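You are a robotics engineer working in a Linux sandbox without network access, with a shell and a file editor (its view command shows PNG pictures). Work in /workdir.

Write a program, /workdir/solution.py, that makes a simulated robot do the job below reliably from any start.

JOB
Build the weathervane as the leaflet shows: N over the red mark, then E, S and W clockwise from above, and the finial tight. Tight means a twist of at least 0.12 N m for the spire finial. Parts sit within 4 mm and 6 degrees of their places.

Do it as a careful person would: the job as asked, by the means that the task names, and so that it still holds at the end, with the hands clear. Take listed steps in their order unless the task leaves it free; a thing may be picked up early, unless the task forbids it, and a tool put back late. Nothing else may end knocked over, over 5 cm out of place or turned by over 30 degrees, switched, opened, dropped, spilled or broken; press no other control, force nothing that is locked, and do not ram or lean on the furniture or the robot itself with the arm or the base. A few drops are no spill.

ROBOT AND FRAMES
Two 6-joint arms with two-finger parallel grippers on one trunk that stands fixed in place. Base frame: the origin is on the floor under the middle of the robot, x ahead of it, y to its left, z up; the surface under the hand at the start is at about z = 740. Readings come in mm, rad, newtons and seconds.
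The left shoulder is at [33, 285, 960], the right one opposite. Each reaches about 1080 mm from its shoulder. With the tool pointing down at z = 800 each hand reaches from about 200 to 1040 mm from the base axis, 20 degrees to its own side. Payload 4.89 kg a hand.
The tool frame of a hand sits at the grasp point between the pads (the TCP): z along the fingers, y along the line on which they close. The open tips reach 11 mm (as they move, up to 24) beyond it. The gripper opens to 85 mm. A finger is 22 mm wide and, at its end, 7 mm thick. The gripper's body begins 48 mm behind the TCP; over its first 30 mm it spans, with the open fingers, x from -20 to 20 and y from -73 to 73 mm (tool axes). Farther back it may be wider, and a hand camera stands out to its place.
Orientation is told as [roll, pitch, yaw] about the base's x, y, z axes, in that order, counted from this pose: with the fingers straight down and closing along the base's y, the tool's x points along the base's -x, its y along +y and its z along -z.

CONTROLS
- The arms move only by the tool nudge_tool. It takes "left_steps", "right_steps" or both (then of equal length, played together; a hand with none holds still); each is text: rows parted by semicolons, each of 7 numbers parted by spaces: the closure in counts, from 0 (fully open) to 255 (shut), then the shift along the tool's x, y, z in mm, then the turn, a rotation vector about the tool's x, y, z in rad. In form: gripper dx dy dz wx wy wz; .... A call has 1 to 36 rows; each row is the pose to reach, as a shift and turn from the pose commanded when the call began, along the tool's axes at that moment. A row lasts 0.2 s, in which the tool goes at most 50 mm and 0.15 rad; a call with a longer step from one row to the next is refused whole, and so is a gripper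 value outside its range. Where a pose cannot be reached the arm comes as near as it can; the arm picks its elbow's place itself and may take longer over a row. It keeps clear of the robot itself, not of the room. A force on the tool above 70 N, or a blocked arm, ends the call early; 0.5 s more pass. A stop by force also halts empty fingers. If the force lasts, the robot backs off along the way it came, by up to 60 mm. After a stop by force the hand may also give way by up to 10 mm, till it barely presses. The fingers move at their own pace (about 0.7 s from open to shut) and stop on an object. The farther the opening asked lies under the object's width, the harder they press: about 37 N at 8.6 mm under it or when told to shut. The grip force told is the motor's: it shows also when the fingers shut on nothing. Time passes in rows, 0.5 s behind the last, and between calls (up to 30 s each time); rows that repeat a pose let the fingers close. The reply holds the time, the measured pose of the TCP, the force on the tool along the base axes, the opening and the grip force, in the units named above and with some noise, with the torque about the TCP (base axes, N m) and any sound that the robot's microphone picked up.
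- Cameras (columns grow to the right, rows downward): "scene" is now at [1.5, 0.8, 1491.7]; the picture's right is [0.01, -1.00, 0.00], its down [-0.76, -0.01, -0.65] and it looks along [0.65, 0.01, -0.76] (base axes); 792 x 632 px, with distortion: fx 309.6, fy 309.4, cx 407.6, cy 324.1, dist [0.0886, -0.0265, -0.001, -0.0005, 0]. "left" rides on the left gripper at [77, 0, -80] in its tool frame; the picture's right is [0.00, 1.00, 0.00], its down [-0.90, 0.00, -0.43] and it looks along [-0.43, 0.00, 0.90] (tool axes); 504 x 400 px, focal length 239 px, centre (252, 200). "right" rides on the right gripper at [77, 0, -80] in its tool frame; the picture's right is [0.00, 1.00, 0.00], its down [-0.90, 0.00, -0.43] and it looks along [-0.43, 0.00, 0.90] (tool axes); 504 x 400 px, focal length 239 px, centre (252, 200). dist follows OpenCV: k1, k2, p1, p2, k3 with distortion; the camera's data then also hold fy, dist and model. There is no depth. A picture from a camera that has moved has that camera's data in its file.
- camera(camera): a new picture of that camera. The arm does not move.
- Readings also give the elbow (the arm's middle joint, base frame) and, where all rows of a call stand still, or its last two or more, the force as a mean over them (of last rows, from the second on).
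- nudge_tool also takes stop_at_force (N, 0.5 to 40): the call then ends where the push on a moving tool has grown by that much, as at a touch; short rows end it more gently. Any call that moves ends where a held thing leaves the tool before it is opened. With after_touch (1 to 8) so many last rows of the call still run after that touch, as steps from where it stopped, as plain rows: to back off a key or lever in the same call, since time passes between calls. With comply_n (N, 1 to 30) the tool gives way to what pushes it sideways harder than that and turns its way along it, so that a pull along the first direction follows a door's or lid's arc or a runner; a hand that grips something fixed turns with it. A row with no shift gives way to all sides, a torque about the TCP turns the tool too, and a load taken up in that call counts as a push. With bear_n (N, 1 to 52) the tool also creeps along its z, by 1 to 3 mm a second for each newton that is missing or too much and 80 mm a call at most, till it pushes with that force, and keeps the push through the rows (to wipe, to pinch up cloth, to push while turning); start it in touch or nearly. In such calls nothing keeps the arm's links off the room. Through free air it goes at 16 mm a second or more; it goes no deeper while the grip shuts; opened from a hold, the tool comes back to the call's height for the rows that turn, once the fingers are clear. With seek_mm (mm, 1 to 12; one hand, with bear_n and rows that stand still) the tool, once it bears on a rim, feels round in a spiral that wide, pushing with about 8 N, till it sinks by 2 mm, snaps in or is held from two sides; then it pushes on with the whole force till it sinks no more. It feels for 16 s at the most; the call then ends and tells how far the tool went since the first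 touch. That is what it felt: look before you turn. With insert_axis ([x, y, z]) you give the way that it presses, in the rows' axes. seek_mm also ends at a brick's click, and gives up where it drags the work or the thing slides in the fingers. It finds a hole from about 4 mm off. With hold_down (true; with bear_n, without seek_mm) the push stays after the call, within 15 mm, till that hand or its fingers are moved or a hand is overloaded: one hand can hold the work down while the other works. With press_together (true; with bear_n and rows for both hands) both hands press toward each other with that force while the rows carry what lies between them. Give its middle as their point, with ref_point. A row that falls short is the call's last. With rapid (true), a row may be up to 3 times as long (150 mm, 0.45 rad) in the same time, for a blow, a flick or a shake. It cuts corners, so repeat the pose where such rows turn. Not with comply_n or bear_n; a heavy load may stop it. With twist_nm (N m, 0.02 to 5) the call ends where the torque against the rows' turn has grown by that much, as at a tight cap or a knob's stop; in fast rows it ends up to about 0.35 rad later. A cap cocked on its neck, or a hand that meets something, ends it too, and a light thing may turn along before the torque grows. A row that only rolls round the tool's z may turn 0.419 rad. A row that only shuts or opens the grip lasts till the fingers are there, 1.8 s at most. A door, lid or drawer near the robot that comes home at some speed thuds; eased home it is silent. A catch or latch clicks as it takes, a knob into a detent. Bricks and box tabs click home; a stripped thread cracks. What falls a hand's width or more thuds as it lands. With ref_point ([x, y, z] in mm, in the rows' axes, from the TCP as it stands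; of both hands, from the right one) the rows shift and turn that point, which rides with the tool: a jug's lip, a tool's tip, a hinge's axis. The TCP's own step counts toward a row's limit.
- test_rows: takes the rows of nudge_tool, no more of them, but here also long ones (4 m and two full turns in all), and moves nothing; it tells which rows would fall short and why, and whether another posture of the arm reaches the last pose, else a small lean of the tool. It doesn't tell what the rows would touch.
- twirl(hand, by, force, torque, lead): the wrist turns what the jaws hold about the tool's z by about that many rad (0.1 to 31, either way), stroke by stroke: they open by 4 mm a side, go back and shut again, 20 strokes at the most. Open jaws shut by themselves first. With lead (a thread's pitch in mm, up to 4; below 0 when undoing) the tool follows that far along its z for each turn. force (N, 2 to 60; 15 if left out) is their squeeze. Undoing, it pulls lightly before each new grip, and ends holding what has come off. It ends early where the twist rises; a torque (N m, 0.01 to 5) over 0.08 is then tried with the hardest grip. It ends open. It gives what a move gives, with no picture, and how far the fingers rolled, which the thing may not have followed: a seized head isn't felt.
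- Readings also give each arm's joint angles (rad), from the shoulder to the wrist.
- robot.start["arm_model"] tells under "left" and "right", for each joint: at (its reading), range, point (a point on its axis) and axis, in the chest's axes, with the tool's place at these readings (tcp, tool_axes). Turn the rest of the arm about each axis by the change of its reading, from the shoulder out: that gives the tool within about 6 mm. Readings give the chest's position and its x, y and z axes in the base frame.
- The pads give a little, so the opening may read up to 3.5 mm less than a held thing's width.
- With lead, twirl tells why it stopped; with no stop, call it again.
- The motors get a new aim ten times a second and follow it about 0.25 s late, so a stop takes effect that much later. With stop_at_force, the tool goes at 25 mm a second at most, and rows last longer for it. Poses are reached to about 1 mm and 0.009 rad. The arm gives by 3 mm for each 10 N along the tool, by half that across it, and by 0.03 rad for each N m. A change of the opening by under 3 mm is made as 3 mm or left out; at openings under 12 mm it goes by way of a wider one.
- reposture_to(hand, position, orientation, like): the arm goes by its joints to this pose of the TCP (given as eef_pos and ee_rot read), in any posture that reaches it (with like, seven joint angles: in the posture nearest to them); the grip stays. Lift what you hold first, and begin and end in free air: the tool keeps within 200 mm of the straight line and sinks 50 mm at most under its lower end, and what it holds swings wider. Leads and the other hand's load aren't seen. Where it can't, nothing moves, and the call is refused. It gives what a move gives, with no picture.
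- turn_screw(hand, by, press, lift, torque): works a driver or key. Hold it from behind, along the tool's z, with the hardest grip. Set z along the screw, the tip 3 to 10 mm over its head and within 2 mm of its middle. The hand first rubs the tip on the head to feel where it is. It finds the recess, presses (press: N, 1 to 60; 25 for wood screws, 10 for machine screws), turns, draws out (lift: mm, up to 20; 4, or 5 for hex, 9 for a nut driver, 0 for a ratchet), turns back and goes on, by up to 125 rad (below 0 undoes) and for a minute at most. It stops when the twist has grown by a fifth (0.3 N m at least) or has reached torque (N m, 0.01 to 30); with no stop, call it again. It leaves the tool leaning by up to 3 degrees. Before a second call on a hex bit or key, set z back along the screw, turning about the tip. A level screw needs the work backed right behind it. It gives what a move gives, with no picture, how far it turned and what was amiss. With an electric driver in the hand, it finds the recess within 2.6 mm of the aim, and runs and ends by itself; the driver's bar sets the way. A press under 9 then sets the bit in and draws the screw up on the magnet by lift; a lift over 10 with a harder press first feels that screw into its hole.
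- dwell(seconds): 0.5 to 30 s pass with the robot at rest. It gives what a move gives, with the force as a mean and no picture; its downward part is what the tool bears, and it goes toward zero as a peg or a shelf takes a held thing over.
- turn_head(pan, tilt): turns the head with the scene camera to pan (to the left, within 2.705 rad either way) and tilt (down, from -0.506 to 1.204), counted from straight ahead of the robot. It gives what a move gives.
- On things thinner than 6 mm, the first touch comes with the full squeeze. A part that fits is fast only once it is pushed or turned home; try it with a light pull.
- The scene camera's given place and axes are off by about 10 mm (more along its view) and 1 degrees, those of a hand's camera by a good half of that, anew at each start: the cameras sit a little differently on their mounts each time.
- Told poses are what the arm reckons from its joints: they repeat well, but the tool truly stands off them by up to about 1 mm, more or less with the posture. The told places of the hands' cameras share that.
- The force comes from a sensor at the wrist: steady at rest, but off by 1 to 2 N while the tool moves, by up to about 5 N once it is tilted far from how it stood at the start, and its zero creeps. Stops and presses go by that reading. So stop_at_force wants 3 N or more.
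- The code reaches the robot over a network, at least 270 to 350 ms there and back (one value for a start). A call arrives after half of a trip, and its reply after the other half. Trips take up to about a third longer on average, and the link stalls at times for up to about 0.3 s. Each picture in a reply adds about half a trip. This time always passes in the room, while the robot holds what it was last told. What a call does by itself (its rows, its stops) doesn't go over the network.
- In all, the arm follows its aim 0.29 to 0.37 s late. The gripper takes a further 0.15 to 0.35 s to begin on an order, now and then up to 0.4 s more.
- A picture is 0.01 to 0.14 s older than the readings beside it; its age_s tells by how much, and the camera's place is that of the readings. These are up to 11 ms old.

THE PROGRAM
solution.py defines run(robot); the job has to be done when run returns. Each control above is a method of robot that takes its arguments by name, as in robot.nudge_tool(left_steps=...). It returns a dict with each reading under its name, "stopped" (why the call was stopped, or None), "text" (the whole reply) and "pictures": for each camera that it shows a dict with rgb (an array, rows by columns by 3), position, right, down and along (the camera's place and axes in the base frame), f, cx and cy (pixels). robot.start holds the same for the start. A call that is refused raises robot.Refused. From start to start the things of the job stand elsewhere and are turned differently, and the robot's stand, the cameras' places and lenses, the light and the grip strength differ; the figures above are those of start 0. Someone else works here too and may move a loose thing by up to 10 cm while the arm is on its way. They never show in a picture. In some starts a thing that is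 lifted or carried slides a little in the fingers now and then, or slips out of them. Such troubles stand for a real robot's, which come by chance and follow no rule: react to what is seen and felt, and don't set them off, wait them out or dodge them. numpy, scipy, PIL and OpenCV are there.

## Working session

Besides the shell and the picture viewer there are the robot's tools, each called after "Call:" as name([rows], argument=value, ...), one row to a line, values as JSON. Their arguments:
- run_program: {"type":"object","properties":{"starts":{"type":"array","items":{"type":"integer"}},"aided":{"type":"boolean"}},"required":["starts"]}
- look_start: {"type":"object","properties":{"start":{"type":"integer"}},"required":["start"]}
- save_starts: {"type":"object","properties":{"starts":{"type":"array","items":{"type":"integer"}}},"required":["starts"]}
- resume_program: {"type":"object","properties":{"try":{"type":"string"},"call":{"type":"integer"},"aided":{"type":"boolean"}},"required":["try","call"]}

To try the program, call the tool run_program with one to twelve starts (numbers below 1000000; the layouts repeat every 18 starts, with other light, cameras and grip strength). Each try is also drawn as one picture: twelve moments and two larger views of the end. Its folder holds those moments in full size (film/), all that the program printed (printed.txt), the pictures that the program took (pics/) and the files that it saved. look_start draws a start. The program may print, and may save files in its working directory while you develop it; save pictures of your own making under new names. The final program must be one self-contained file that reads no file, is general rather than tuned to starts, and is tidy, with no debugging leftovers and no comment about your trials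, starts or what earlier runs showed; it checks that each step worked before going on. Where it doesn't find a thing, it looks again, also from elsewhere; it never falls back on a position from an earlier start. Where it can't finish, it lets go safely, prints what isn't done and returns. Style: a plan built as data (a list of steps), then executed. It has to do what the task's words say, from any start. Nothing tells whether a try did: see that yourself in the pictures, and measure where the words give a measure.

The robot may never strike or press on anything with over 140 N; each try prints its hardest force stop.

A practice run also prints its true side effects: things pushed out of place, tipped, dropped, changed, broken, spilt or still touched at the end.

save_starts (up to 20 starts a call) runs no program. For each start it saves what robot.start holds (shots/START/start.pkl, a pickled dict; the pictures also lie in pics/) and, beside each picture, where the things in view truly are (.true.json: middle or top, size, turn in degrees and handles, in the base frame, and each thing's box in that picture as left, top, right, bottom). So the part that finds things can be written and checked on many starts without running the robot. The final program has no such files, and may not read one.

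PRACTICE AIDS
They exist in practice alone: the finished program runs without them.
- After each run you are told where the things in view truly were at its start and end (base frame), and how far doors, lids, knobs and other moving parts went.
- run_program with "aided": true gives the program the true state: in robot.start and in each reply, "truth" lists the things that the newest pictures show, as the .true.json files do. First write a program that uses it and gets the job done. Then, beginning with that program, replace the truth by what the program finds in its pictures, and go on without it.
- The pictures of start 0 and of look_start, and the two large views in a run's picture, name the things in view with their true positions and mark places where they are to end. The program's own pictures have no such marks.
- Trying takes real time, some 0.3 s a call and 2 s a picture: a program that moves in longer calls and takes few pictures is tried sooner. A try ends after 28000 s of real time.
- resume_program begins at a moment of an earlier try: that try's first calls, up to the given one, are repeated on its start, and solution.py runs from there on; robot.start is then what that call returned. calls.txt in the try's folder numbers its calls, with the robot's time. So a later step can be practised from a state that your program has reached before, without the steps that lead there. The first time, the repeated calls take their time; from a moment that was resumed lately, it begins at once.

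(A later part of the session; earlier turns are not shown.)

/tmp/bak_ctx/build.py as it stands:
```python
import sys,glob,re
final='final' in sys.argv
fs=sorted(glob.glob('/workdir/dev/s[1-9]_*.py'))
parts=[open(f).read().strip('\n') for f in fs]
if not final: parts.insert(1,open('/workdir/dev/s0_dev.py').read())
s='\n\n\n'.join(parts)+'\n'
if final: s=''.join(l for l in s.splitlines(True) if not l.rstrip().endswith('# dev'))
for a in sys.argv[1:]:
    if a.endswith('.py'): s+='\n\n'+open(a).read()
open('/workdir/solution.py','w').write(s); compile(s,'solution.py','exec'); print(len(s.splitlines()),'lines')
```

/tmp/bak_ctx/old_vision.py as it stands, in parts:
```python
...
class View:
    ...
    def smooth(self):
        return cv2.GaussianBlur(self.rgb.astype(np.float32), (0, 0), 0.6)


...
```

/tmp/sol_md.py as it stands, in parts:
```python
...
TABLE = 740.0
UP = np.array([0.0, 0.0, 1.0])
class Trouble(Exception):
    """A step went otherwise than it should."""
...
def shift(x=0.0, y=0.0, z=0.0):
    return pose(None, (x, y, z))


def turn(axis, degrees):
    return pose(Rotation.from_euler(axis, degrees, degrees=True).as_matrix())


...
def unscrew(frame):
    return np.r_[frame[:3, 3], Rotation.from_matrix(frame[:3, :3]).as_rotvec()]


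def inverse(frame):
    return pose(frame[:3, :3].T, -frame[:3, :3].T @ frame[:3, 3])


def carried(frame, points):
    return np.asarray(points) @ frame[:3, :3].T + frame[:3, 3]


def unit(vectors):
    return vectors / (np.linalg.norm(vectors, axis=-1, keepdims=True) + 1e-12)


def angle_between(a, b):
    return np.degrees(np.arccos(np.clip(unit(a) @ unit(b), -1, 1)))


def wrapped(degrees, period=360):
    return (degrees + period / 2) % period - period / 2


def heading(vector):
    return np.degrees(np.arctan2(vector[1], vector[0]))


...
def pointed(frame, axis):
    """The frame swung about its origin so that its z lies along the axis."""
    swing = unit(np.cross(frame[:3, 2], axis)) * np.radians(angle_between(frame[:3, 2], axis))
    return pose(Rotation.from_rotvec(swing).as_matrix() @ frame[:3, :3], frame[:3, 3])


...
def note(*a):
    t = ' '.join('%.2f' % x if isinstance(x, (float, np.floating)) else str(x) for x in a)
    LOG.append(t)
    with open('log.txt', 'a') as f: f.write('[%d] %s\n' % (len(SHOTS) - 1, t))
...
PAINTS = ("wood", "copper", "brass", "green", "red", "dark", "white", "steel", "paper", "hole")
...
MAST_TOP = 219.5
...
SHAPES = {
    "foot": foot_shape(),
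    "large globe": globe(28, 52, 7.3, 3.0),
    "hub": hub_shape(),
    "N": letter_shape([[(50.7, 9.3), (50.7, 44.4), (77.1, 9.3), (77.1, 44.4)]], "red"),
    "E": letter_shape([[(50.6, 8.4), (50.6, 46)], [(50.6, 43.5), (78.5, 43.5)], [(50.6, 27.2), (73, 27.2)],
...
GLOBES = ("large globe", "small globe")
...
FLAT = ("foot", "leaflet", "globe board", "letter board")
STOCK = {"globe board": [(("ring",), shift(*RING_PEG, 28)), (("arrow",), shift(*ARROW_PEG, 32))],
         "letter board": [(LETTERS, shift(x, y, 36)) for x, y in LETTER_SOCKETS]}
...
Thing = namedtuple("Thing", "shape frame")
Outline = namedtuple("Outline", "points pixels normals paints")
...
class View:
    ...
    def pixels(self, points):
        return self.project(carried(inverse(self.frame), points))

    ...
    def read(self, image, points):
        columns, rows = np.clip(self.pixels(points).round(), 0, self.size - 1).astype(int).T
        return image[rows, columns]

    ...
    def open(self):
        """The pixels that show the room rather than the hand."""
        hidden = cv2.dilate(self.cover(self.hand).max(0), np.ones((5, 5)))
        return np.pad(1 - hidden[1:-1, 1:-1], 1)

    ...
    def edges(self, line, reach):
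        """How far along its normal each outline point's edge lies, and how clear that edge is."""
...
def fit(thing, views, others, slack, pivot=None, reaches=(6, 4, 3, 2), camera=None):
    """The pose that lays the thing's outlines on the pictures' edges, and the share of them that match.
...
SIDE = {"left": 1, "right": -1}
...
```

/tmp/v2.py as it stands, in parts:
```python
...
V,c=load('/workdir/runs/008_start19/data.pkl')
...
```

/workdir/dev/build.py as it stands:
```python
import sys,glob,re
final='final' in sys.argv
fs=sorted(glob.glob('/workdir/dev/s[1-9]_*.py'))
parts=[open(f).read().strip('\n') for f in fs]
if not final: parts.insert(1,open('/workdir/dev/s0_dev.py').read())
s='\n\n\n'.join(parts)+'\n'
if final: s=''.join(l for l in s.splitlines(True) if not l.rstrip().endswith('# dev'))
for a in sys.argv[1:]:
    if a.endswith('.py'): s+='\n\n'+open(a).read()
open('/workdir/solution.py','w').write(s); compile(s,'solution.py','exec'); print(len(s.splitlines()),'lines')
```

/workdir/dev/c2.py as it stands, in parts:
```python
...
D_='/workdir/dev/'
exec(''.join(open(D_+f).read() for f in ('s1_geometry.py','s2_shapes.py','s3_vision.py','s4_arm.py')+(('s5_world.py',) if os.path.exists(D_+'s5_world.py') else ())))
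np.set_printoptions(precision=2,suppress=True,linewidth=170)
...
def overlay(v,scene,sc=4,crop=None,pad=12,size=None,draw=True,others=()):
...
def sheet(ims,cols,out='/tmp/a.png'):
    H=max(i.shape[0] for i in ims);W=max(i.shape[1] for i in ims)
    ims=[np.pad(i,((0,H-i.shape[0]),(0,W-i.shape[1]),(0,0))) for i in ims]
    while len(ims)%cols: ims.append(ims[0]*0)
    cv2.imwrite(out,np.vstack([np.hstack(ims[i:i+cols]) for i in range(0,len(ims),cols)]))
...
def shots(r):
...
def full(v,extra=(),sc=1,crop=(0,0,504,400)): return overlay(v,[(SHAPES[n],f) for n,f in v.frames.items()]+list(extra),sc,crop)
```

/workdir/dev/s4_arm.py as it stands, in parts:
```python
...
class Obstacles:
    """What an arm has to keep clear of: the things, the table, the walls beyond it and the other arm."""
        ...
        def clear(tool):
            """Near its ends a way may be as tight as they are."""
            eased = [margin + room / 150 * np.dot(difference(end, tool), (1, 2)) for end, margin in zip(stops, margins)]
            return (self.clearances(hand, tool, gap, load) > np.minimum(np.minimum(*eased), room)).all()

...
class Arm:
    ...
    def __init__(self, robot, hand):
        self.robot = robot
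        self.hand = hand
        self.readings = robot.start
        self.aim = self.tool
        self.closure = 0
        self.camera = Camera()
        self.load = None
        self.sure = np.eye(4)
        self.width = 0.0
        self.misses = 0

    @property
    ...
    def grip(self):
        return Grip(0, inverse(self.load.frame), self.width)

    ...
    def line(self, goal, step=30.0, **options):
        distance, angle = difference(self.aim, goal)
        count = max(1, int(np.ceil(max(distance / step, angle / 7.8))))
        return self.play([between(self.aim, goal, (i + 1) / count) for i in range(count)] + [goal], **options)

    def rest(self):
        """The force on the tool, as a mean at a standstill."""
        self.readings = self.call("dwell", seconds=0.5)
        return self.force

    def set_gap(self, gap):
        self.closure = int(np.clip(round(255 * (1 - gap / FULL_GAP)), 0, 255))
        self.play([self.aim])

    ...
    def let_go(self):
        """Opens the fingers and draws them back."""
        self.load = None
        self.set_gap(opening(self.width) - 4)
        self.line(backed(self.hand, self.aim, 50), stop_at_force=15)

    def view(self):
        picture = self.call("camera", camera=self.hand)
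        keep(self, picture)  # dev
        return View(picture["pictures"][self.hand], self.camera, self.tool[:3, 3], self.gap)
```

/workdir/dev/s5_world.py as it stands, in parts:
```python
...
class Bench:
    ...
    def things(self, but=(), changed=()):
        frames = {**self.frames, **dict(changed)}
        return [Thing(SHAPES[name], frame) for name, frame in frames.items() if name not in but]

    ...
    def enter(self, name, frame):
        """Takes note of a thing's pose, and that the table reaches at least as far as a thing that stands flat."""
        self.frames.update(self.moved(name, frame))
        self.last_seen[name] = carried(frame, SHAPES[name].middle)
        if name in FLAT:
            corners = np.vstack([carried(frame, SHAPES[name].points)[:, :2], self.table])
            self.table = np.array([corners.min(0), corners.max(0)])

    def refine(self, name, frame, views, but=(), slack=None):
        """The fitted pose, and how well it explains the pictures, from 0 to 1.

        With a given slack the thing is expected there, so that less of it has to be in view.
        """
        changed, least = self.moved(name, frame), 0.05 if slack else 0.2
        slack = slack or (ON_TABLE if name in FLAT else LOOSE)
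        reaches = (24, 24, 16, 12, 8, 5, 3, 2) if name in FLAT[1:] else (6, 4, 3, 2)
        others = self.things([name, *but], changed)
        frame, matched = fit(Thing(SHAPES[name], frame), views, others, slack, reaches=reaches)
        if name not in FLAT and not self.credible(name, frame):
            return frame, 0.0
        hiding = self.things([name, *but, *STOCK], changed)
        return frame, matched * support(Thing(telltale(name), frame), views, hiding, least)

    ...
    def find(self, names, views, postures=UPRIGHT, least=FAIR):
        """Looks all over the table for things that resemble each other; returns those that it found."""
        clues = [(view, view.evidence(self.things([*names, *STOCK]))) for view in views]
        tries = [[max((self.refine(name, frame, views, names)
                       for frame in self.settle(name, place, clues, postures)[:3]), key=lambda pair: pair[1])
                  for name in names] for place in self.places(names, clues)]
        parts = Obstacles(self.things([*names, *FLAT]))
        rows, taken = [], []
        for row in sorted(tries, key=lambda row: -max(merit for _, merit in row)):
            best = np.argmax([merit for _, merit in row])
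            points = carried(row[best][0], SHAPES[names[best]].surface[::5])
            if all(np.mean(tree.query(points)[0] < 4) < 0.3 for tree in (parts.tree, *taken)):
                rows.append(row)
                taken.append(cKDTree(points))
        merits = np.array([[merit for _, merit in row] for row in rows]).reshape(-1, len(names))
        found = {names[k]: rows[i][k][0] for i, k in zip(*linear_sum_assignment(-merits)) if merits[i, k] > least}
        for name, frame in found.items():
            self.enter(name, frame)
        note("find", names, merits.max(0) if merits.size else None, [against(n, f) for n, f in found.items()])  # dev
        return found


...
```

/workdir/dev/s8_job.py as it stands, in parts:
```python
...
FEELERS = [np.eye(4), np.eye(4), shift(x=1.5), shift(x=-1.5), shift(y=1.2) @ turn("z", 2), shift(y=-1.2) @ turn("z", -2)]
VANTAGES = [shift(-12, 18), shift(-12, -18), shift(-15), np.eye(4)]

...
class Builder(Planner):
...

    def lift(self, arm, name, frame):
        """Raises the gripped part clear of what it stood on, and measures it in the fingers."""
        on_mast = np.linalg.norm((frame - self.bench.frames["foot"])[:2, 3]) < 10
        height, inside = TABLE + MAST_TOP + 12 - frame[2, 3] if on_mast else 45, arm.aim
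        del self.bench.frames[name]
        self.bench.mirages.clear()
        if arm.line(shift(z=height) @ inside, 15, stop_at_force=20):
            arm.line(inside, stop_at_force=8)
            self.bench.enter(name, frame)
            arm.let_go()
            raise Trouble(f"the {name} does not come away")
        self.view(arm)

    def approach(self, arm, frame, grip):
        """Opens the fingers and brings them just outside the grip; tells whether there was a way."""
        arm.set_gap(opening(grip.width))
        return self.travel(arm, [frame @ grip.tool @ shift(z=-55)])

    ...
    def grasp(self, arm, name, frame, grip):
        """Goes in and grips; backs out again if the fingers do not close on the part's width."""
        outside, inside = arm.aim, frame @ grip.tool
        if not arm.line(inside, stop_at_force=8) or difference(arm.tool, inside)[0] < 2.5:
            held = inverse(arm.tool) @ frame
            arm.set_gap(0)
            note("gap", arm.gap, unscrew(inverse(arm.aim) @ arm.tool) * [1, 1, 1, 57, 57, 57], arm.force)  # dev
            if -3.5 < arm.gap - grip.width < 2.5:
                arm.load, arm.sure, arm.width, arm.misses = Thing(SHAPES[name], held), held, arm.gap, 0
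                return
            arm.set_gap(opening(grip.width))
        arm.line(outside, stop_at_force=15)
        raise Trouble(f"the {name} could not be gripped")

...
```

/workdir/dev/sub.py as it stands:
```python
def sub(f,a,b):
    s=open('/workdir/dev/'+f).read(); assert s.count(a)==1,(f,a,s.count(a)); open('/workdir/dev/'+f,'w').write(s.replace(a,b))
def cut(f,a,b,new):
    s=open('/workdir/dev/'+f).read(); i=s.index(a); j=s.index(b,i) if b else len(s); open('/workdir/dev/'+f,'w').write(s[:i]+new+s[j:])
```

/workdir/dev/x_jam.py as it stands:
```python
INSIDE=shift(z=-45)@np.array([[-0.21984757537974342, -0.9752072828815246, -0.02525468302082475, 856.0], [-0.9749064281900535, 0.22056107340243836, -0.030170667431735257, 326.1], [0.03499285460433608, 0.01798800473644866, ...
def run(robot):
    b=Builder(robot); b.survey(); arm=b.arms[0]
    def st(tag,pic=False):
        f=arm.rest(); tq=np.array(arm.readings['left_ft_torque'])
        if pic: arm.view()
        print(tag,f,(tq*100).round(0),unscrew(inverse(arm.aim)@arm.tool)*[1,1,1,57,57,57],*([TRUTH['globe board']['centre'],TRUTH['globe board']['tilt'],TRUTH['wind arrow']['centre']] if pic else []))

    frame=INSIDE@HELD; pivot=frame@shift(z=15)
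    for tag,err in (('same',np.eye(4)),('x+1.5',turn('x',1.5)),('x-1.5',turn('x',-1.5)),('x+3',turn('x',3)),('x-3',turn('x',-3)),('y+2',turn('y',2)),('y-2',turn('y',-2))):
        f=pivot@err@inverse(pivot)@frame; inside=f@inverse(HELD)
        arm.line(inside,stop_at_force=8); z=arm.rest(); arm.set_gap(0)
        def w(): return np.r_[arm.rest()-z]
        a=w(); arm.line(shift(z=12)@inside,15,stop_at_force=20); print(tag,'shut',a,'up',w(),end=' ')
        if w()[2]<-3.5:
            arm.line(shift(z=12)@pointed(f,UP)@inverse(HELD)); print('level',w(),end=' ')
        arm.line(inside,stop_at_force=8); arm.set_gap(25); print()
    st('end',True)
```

Call:
resume_program(try="027_start69", call=301, aided=true)

```text
start 69: the program ran to its end; ended at 828 s after 69 calls; force stops 0; side effects: none; picture: runs/029_start69/film.png
truly, at the start (base frame, mm): weathervane foot middle [655.0, 97.0, 850.0], turned 180.0 degrees; large globe middle [518.0, 42.0, 766.0], turned -14.0 degrees; compass hub middle [590.0, 350.0, 753.0], turned -118.0 degrees; small globe middle [751.0, -47.0, 758.0], turned -142.0 degrees; nylon bearing ring middle [772.0, 338.0, 774.0], turned -102.0 degrees; wind arrow middle [857.0, 330.0, 793.0], turned -102.0 degrees; north arm middle [775.0, -362.0, 789.0], turned -106.0 degrees; east arm middle [665.0, -200.0, 789.0], turned -106.0 degrees; south arm middle [630.0, -320.0, 789.0], turned -106.0 degrees; west arm middle [809.0, -243.0, 789.0], turned -106.0 degrees; spire finial middle [647.0, -41.0, 762.0], turned 56.0 degrees; globe board middle [760.0, 333.0, 766.0], turned -102.0 degrees; letter board middle [721.0, -276.0, 758.0], turned -106.0 degrees
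truly, at the end (base frame, mm): weathervane foot middle [655.0, 97.0, 850.0], turned 180.0 degrees; large globe middle [655.0, 96.0, 816.0], turned 17.0 degrees; compass hub middle [655.0, 97.0, 855.0], turned -90.0 degrees; small globe middle [656.0, 97.0, 886.0], turned -143.0 degrees; nylon bearing ring middle [655.0, 97.0, 910.0], turned -131.0 degrees; wind arrow middle [857.0, 331.0, 793.0], turned -103.0 degrees; north arm middle [586.0, 97.0, 876.0], turned 180.0 degrees; east arm middle [656.0, 166.0, 876.0], turned 90.0 degrees; south arm middle [724.0, 96.0, 876.0], turned 0.0 degrees; west arm middle [654.0, 26.0, 876.0], turned -90.0 degrees; spire finial middle [647.0, -41.0, 762.0], turned 56.0 degrees; globe board middle [765.0, 355.0, 766.0], turned -115.0 degrees
same shut [-0.2  0.2  0.4] up [ 0.5  2.2 -1.7] 
x+1.5 shut [-0.1  0.  -0.2] up [ 0.8  0.  -1.6] 
x-1.5 shut [-0.1 -0.5  0.7] up [ 0.   0.  -7.5] level [-0.6 -0.2 -6.5] 
x+3 shut [-0.3 -0.2 -0.2] up [ 0.  -0.4 -1.7] 
x-3 shut [-0.1 -0.6  0.7] up [-0.2  0.1 -7.8] level [-0.5  0.  -6.4] 
y+2 shut [-0.7  0.1  0.1] up [ 0.2  0.  -1. ] 
y-2 shut [-0.2 -0.2  0.2] up [ 0.5 -0.3 -1.4] 
end [-0.4  0.  -0.4] [ 3. -3.  1.] [ 0.2  0.1  0.  -0.   0.1  0.2] [765.0, 355.0, 766.0] 0 [857.0, 331.0, 793.0]
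```

```bash
cd /workdir/dev; python - <<'E'
exec(open('sub.py').read())
cut('s8_job.py','    def lift(self','    def approach','''    def lift(self, arm, name, frame):
        """Raises the gripped part clear of what it stood on, weighs it, and measures it in the fingers."""
        on_mast = np.linalg.norm((frame - self.bench.frames["foot"])[:2, 3]) < 10
        height, inside = TABLE + MAST_TOP + 12 - frame[2, 3] if on_mast else 45, arm.aim
        del self.bench.frames[name]
        self.bench.mirages.clear()
        eased = shift(z=1) @ self.bench.eased(frame) @ inverse(frame) @ inside
        stopped = arm.line(eased, stop_at_force=20) or arm.line(shift(z=height) @ eased, 15, stop_at_force=20)
        note("weight", name, arm.tare - arm.rest())  # dev
        if stopped or (name not in GLOBES and (arm.tare - arm.rest())[2] > HEAVIEST):
            arm.line(inside, stop_at_force=8)
            self.bench.enter(name, frame)
            arm.let_go()
            raise Trouble(f"the {name} does not come away")
        self.view(arm)

''')
sub('s8_job.py','''        outside, inside = arm.aim, frame @ grip.tool
''','''        outside, inside, arm.tare = arm.aim, frame @ grip.tool, arm.rest()
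''')
sub('s8_job.py','''VANTAGES = [''','''HEAVIEST = 4.2
VANTAGES = [''')
sub('s4_arm.py','''        self.width = 0.0
''','''        self.width = 0.0
        self.tare = np.zeros(3)
''')
sub('s5_world.py','''    def refine(self, name''','''    def eased(self, frame):
        """The pose in which an upright part comes off a peg without wedging and taking the board along.

        That is a slight lean towards the board's middle, the way that the board would tip.
        """
        offsets = [(self.frames[board] - frame)[:3, 3] * (1, 1, 0) for board in STOCK if board in self.frames]
        lean = sum(0.022 * unit(offset) for offset in offsets if np.linalg.norm(offset) < 135)
        return pointed(frame, UP + lean) if angle_between(frame[:3, 2], UP) < 6 else frame

    def refine(self, name''')
sub('s5_world.py','''        parts = Obstacles(self.things([*names, *FLAT]))
''','''        rivals = Obstacles(self.things(names if names[0] in FLAT else [*names, *FLAT]))
''')
sub('s5_world.py','(parts.tree, *taken)','(rivals.tree, *taken)')
s=open('x_jam.py').read()
s=s[:s.index("    frame=INSIDE@HELD; pivot")]+'''
    frame=INSIDE@HELD; pivot=frame@shift(z=15)
    for tag,err in (('x-1.5',turn('x',-1.5)),('x-3',turn('x',-3)),('x+3',turn('x',3)),('xy',turn('x',-2)@turn('y',2)),('x-y',turn('x',-2)@turn('y',-2)),('x-1.5',turn('x',-1.5)),('x-2',turn('x',-2))):
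        f=pivot@err@inverse(pivot)@frame; inside=f@inverse(HELD)
        arm.line(inside,stop_at_force=8); z=arm.rest(); arm.set_gap(0)
        def w(): return np.r_[arm.rest()-z]
        e=shift(z=1)@b.bench.eased(f)@inverse(HELD)
        arm.line(e,stop_at_force=20); a=w(); arm.line(shift(z=12)@e,15,stop_at_force=20); print(tag,'eased',a,'up',w())
        arm.line(shift(z=1)@INSIDE,stop_at_force=8); arm.set_gap(25)
    st('end',True)
'''
open('x_jam.py','w').write(s)
E
python res.py 027_start69 301 x_jam.py
```

```text
2116 lines
/workdir/runs/027_start69 shot 88 ['large globe', 'hub', 'N', 'E', 'S', 'W', 'small globe', 'ring']
```

Call:
resume_program(try="027_start69", call=301, aided=true)

```text
start 69: the program ran to its end; ended at 823 s after 65 calls; force stops 0; side effects: none; picture: runs/030_start69/film.png
truly, at the start (base frame, mm): weathervane foot middle [655.0, 97.0, 850.0], turned 180.0 degrees; large globe middle [518.0, 42.0, 766.0], turned -14.0 degrees; compass hub middle [590.0, 350.0, 753.0], turned -118.0 degrees; small globe middle [751.0, -47.0, 758.0], turned -142.0 degrees; nylon bearing ring middle [772.0, 338.0, 774.0], turned -102.0 degrees; wind arrow middle [857.0, 330.0, 793.0], turned -102.0 degrees; north arm middle [775.0, -362.0, 789.0], turned -106.0 degrees; east arm middle [665.0, -200.0, 789.0], turned -106.0 degrees; south arm middle [630.0, -320.0, 789.0], turned -106.0 degrees; west arm middle [809.0, -243.0, 789.0], turned -106.0 degrees; spire finial middle [647.0, -41.0, 762.0], turned 56.0 degrees; globe board middle [760.0, 333.0, 766.0], turned -102.0 degrees; letter board middle [721.0, -276.0, 758.0], turned -106.0 degrees
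truly, at the end (base frame, mm): weathervane foot middle [655.0, 97.0, 850.0], turned 180.0 degrees; large globe middle [655.0, 96.0, 816.0], turned 17.0 degrees; compass hub middle [655.0, 97.0, 855.0], turned -90.0 degrees; small globe middle [656.0, 97.0, 886.0], turned -143.0 degrees; nylon bearing ring middle [655.0, 97.0, 910.0], turned -131.0 degrees; wind arrow middle [856.0, 329.0, 793.0], turned -104.0 degrees; north arm middle [586.0, 97.0, 876.0], turned 180.0 degrees; east arm middle [656.0, 166.0, 876.0], turned 90.0 degrees; south arm middle [724.0, 96.0, 876.0], turned 0.0 degrees; west arm middle [654.0, 26.0, 876.0], turned -90.0 degrees; spire finial middle [647.0, -41.0, 762.0], turned 56.0 degrees; globe board middle [760.0, 333.0, 766.0], turned -103.0 degrees
x-1.5 eased [ 1.7  1.7 -1.7] up [ 0.4  0.2 -2.4]
x-3 eased [ 3.5 -0.4  0. ] up [ 0.1  0.  -1.8]
x+3 eased [-0.2  0.4 -1.1] up [-0.2 -0.6 -1.7]
xy eased [ 2.1 -1.2  0.1] up [ 0.   0.1 -1.7]
x-y eased [0.8 0.  0. ] up [ 0.3 -0.4 -1.3]
x-1.5 eased [ 0.3  0.2 -3.4] up [ 0.3  0.6 -2.1]
x-2 eased [ 2.1  0.  -1.9] up [-0.2  0.1 -2.1]
end [ 0.   0.4 -0.1] [-3.  1. -1.] [ 0.1 -0.1  0.3 -0.1  0.   0.1] [760.0, 333.0, 766.0] 0 [856.0, 329.0, 793.0]
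```

```bash
cd /workdir/dev; python build.py; cat > /tmp/g.py <<'E'
exec(open('/workdir/dev/c2.py').read()); note=lambda *a:None
S=shots('027_start69'); V=[S[i] for i in range(18)]
L=[v for v in V if v.p['hand']=='left']; cam=L[0].camera; c0=cam.correction.copy()
t=V[17].p['truth']['weathervane foot']; ft=shift(*t['centre'][:2],740)@turn('z',t['yaw'])
print('as run',unscrew(c0)*[1,1,1,57,57,57])
def show(tag,f,m): print(tag,'%.2f'%m,unscrew(cam.correction)*[1,1,1,57,57,57],(f-ft)[:3,3],wrapped(heading(f[:3,0])-t['yaw']))
for k in range(len(L)):
    cam.correction=c0.copy(); f,m=fit(Thing(SHAPES['foot'],ft),L[:k]+L[k+1:],[],(15,15,.5,.01,.01,5),reaches=(6,4,3,2,2),camera=cam); show('without %d'%k,f,m)
cam.correction=c0.copy(); f,m=fit(Thing(SHAPES['foot'],ft),L,[],(.01,.01,.01,.01,.01,1),reaches=(6,4,3,2,2),camera=cam); show('true foot',f,m)
cam.correction=c0.copy(); f=S[18].frames['foot']
sheet([overlay(v,[(SHAPES['foot'],f)],size=500) for v in L[3:]],3)
E
python /tmp/g.py
```

```text
2075 lines
as run [-4.16 -5.01 -0.75  0.63  0.47  0.06]
without 0 0.85 [-4.42 -4.85 -0.52  0.7   0.53  0.03] [-0.03  0.74  0.14] -0.3330930610859184
without 1 0.87 [-4.4  -5.43 -0.94  0.58  0.52  0.02] [-0.15  0.86  0.11] -0.3424146687529799
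without 2 0.85 [-4.2  -5.31 -0.82  0.58  0.46  0.07] [-0.08  0.79  0.26] -0.41546975751631976
without 3 0.86 [-4.41 -5.39 -0.96  0.6   0.51  0.06] [-0.23  0.92  0.16] -0.3883673718045486
without 4 0.85 [-4.54 -6.06 -1.02  0.59  0.59  0.02] [-0.52  1.25 -0.21] -0.314896892387452
without 5 0.88 [-3.53 -5.07 -0.26  0.6   0.37  0.02] [0.47 0.5  0.01] -0.41059404606613725
without 6 0.86 [-5.06 -5.41 -1.16  0.56  0.59  0.12] [-0.01  0.71  0.09] -0.4011245246727526
without 7 0.86 [-5.12 -5.3  -1.22  0.58  0.62  0.09] [ 0.01  0.75 -0.03] -0.299325425874855
without 8 0.86 [-5.   -6.29 -1.26  0.59  0.68  0.03] [-0.73  1.22 -0.51] -0.241271457554177
true foot 0.82 [-4.35 -4.96 -0.26  0.67  0.42  0.05] [ 0.  0. -0.] -0.3828280626205185
```

View /tmp/a.png

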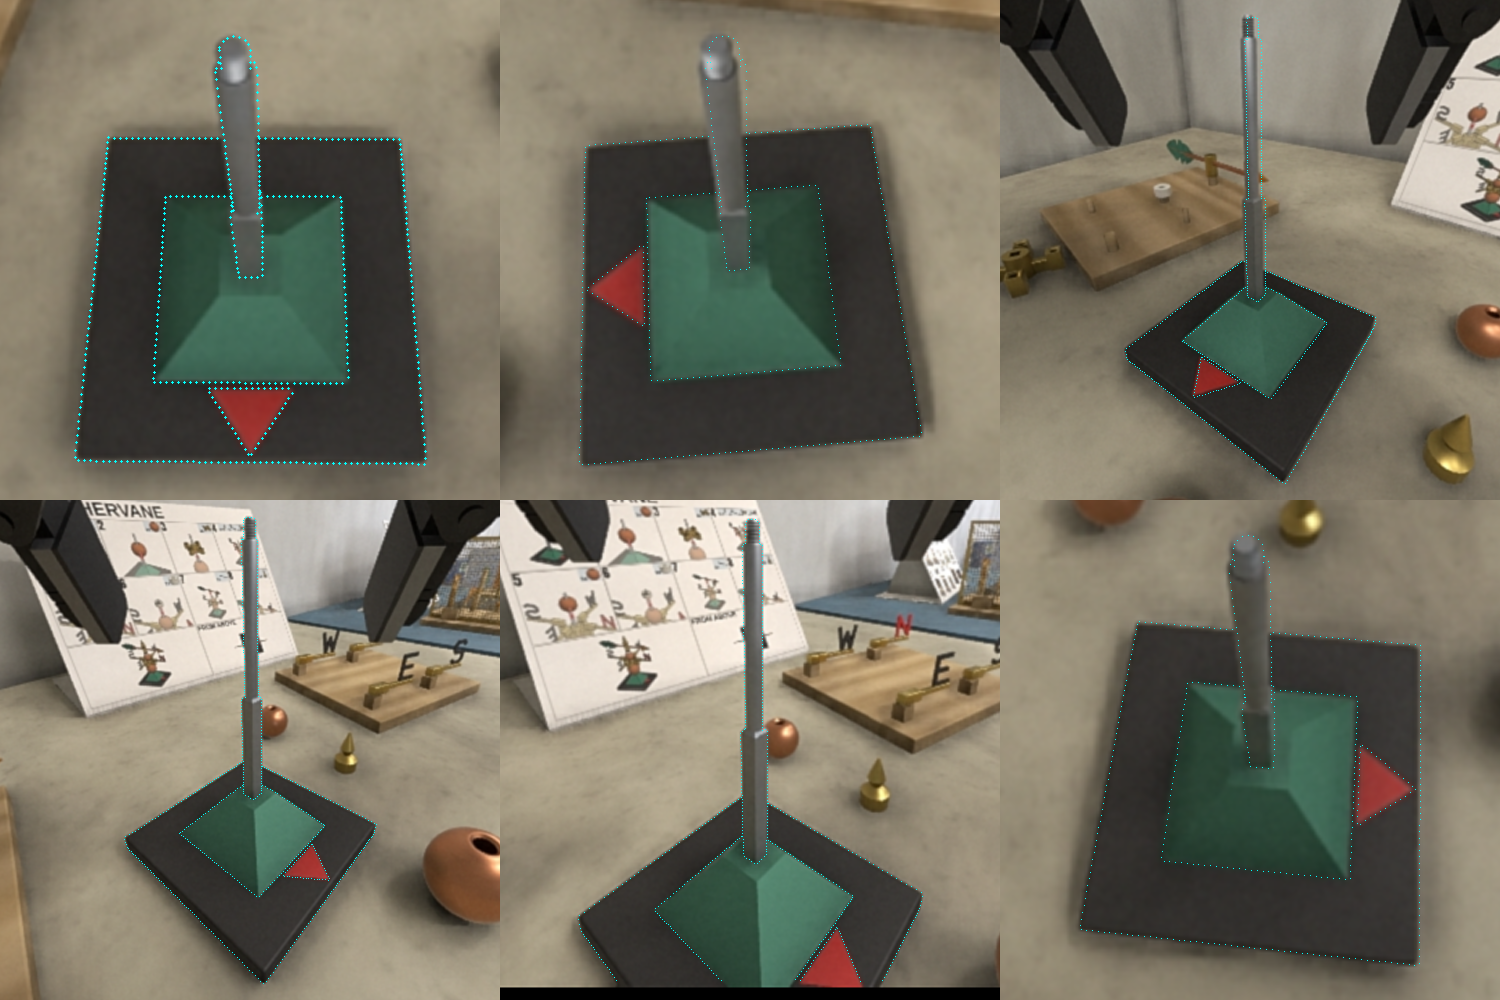

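```bash
cd /workdir/dev; cat > /tmp/g.py <<'E'
exec(open('/workdir/dev/c2.py').read()); note=lambda *a:None
ims=[]
for r,i in (('027_start69',12),('027_start69',7),('026_start59',13),('026_start66',8)):
    v=shots(r)[i]; g=v.p['gap']; print(g,v.p['hand'])
    for s in (1,-1):
        P=np.array([(x,s*g/2,z) for x,z in ((-11,11),(11,11),(11,-26.5),(-11,-26.5))]); Q=np.vstack([np.linspace(P[k],P[(k+1)%4],12) for k in range(4)]+[np.linspace((11,s*g/2,11),(11,s*(g/2+7),11),5)])
        px=v.pixels(carried(v.tool,Q)); c=px.mean(0); crop=np.r_[c-47,c+47]; sc=4
        M=np.array([[-sc,0,crop[2]*sc],[0,-sc,crop[3]*sc]],float)
        im=cv2.warpAffine((255*(v.smooth[:,:,::-1]/255)**.7).astype(np.uint8),M,(376,376),flags=cv2.INTER_CUBIC)
        for q in px@M[:,:2].T+M[:,2]: cv2.circle(im,(int(round(q[0])),int(round(q[1]))),1,(255,255,0),-1)
        ims.append(im)
sheet(ims,4)
E
python /tmp/g.py
```

```text
85.1 left
85.1 right
85.2 left
85.1 right
```

View /tmp/a.png

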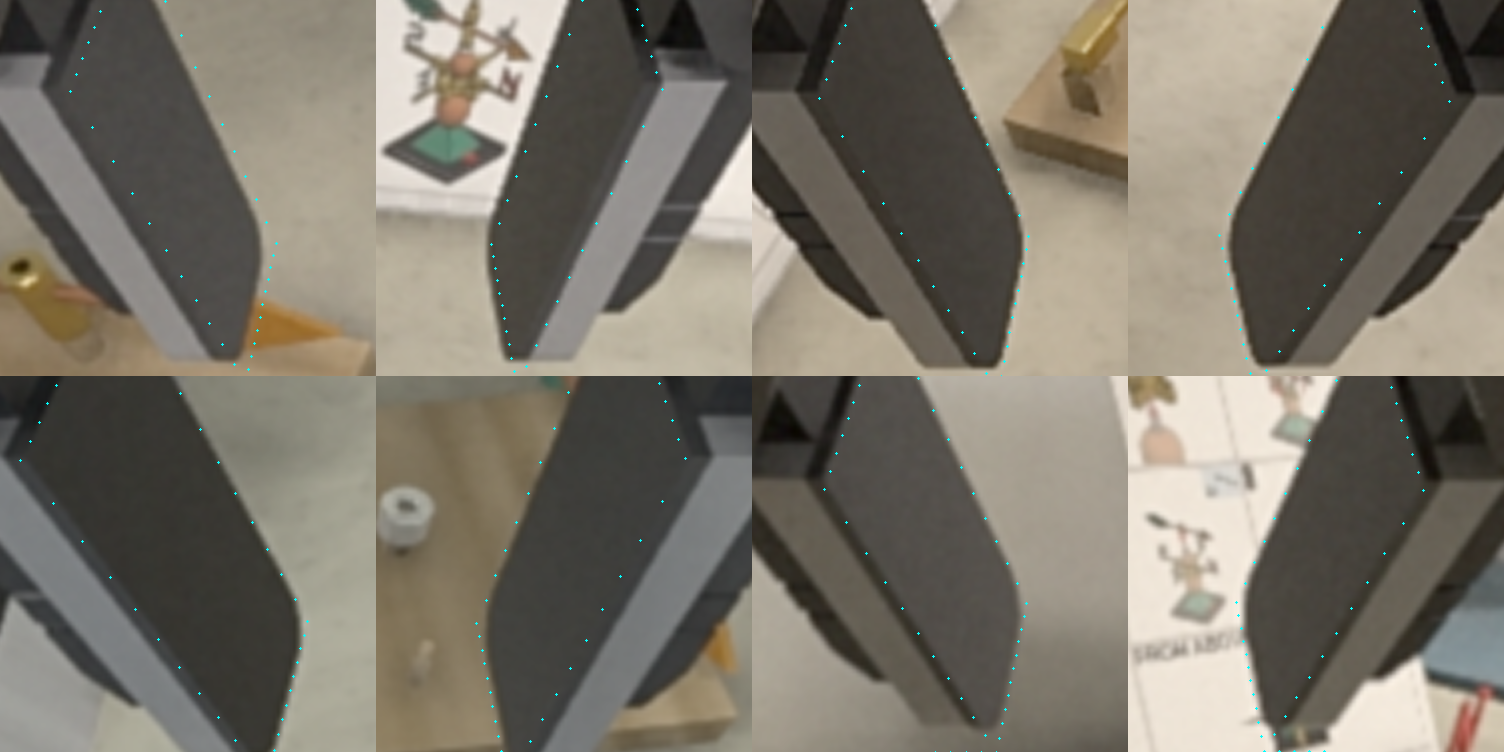

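```bash
cd /workdir/dev; cat > /tmp/g.py <<'E'
exec(open('/workdir/dev/c2.py').read()); note=lambda *a:None
def finger_line(v,g):
    pts,nor=[],[]
    for s in (1,-1):
        h=s*g/2; mid=v.pixels(carried(v.tool,[(0,h+s*3,-8)]))[0]
        for a,b in (((-11,h,-18),(-11,h,5)),((-6,h,11),(6,h,11)),((10.3,h+s*1.5,10.3),(10.3,h+s*6,10.3))):
            P=np.linspace(a,b,8); px=v.pixels(carried(v.tool,P)); n=unit(px[-1]-px[0])[::-1]*(1,-1); n*=np.sign(n@(px[0]-mid))
            pts.append(P); nor.append(np.tile(n,(8,1)))
    P=np.vstack(pts); return Outline(P,v.pixels(carried(v.tool,P)),np.vstack(nor),np.full(len(P),PAINTS.index('dark')))
R=[]
for d in sorted(glob.glob('/workdir/runs/02[3467]*')):
    S=shots(d.split('/')[-1]); V=[S[i] for i in range(18)]
    for h in SIDE:
        o=[]
        for v in V:
            if v.p['hand']==h:
                off,cl=v.edges(finger_line(v,v.p['gap']),6); o.append(np.where(cl>.5,off,np.nan))
        o=np.array(o).reshape(len(o),6,8).transpose(1,0,2).reshape(6,-1); r=np.nanmedian(o,1); R.append(r)
        print(d[-7:],h[0],r,np.mean(abs(o-r[:,None])<.7,1).round(1))
R=np.array(R); print(R.mean(0),R.std(0))
E
python /tmp/g.py
```

```text
start36 l [ 0.26 -0.76 -4.43 -0.67 -1.84 -4.65] [0.8 0.9 0.4 1.  1.  0.5]
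start36 r [-0.39 -0.79 -3.66  0.04 -0.71 -3.77] [1.  1.  0.5 1.  1.  0.5]
start38 l [-0.82 -1.12 -3.27 -0.5  -1.07 -3.45] [1.  1.  0.6 0.9 1.  0.5]
start38 r [-1.16 -1.04 -2.56 -0.01 -0.36 -2.8 ] [1.  0.9 0.6 1.  1.  0.5]
start49 l [-0.35 -0.82 -3.26  0.22 -0.44 -3.46] [1.  1.  0.6 1.  1.  0.5]
start49 r [-1.21 -0.91 -1.92  0.63  0.36 -2.32] [1.  1.  0.6 1.  1.  0.5]
start39 l [-0.68 -1.28 -3.63 -0.51 -1.1  -3.73] [1.  1.  0.7 1.  1.  0.7]
start39 r [-1.62 -1.27 -2.24 -0.49 -0.48 -2.43] [1.  0.9 0.7 1.  1.  0.6]
start40 l [ 0.11 -0.09 -2.93 -0.53 -0.51 -2.54] [1.  1.  0.5 1.  1.  0.6]
start40 r [-0.44 -0.16 -2.42 -0.06  0.17 -2.37] [1.  1.  0.6 1.  1.  0.5]
start44 l [ 0.09 -0.32 -3.33 -0.28 -0.76 -3.09] [1.  1.  0.5 1.  0.9 0.5]
start44 r [ 0.53 -0.39 -4.3   0.37 -0.7  -4.48] [1.  1.  0.6 0.9 1.  0.7]
start45 l [ 0.04 -0.33 -3.17 -0.13 -0.46 -3.23] [1.  1.  0.2 0.9 1.  0.3]
start45 r [ 0.2   0.02 -2.68 -0.64 -0.65 -2.78] [1.  1.  0.2 0.9 0.9 0.4]
start54 l [-0.44 -0.72 -3.07 -0.46 -0.78 -3.35] [1.  1.  0.4 1.  1.  0.4]
start54 r [-1.91 -1.3  -1.72 -0.08 -0.22 -2.58] [1.  1.  0.5 1.  0.9 0.4]
start59 l [ 0.46  0.06 -3.29 -0.88 -1.   -3.28] [1.  1.  0.6 1.  1.  0.6]
start59 r [ 0.37  0.35 -2.63 -0.55 -0.48 -2.4 ] [1.  1.  0.6 1.  1.  0.6]
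start64 l [-0.39 -1.1  -3.83 -0.73 -1.39 -3.72] [0.8 0.8 0.5 1.  1.  0.4]
start64 r [-0.98 -0.51 -1.61 -0.69 -0.34 -1.59] [1.  1.  0.6 1.  1.  0.5]
start65 l [-0.13 -0.01 -2.27 -0.93 -0.54 -1.99] [1.  1.  0.6 1.  1.  0.6]
start65 r [-0.48 -0.22 -2.55 -1.05 -0.5  -2.21] [1.  1.  0.6 1.  1.  0.7]
start66 l [ 0.77 -0.51 -4.43 -0.39 -1.34 -4.03] [1.  1.  0.6 1.  1.  0.6]
start66 r [ 0.13 -0.76 -3.76  0.15 -0.7  -3.76] [1.  1.  0.7 0.9 1.  0.5]
start68 l [ 0.72  0.16 -3.5  -1.32 -1.44 -3.15] [1.  1.  0.6 1.  1.  0.7]
start68 r [-0.65 -0.85 -2.77 -0.35 -0.42 -2.64] [1.  1.  0.7 1.  0.9 0.7]
start69 l [-2.1  -2.3  -3.47  2.89  1.99 -3.89] [1.  1.  0.8 0.9 1.  0.5]
start69 r [ 0.1  -0.55 -3.54 -0.58 -1.09 -3.19] [1.  1.  0.6 1.  0.9 0.7]
start70 l [-0.82 -0.72 -2.6  -0.05  0.   -2.89] [1.  1.  0.7 1.  0.9 0.5]
start70 r [-0.1  -0.19 -2.78 -0.59 -0.59 -2.67] [1.  1.  0.7 1.  0.9 0.6]
start71 l [-0.34 -1.01 -3.87 -0.45 -1.07 -3.72] [1.  1.  0.7 0.9 1.  0.6]
start71 r [-0.83 -1.1  -3.39  0.54 -0.09 -3.33] [1.  0.9 0.7 1.  1.  0.6]
[-0.38 -0.64 -3.09 -0.25 -0.58 -3.11] [0.7  0.54 0.72 0.72 0.66 0.7 ]
```

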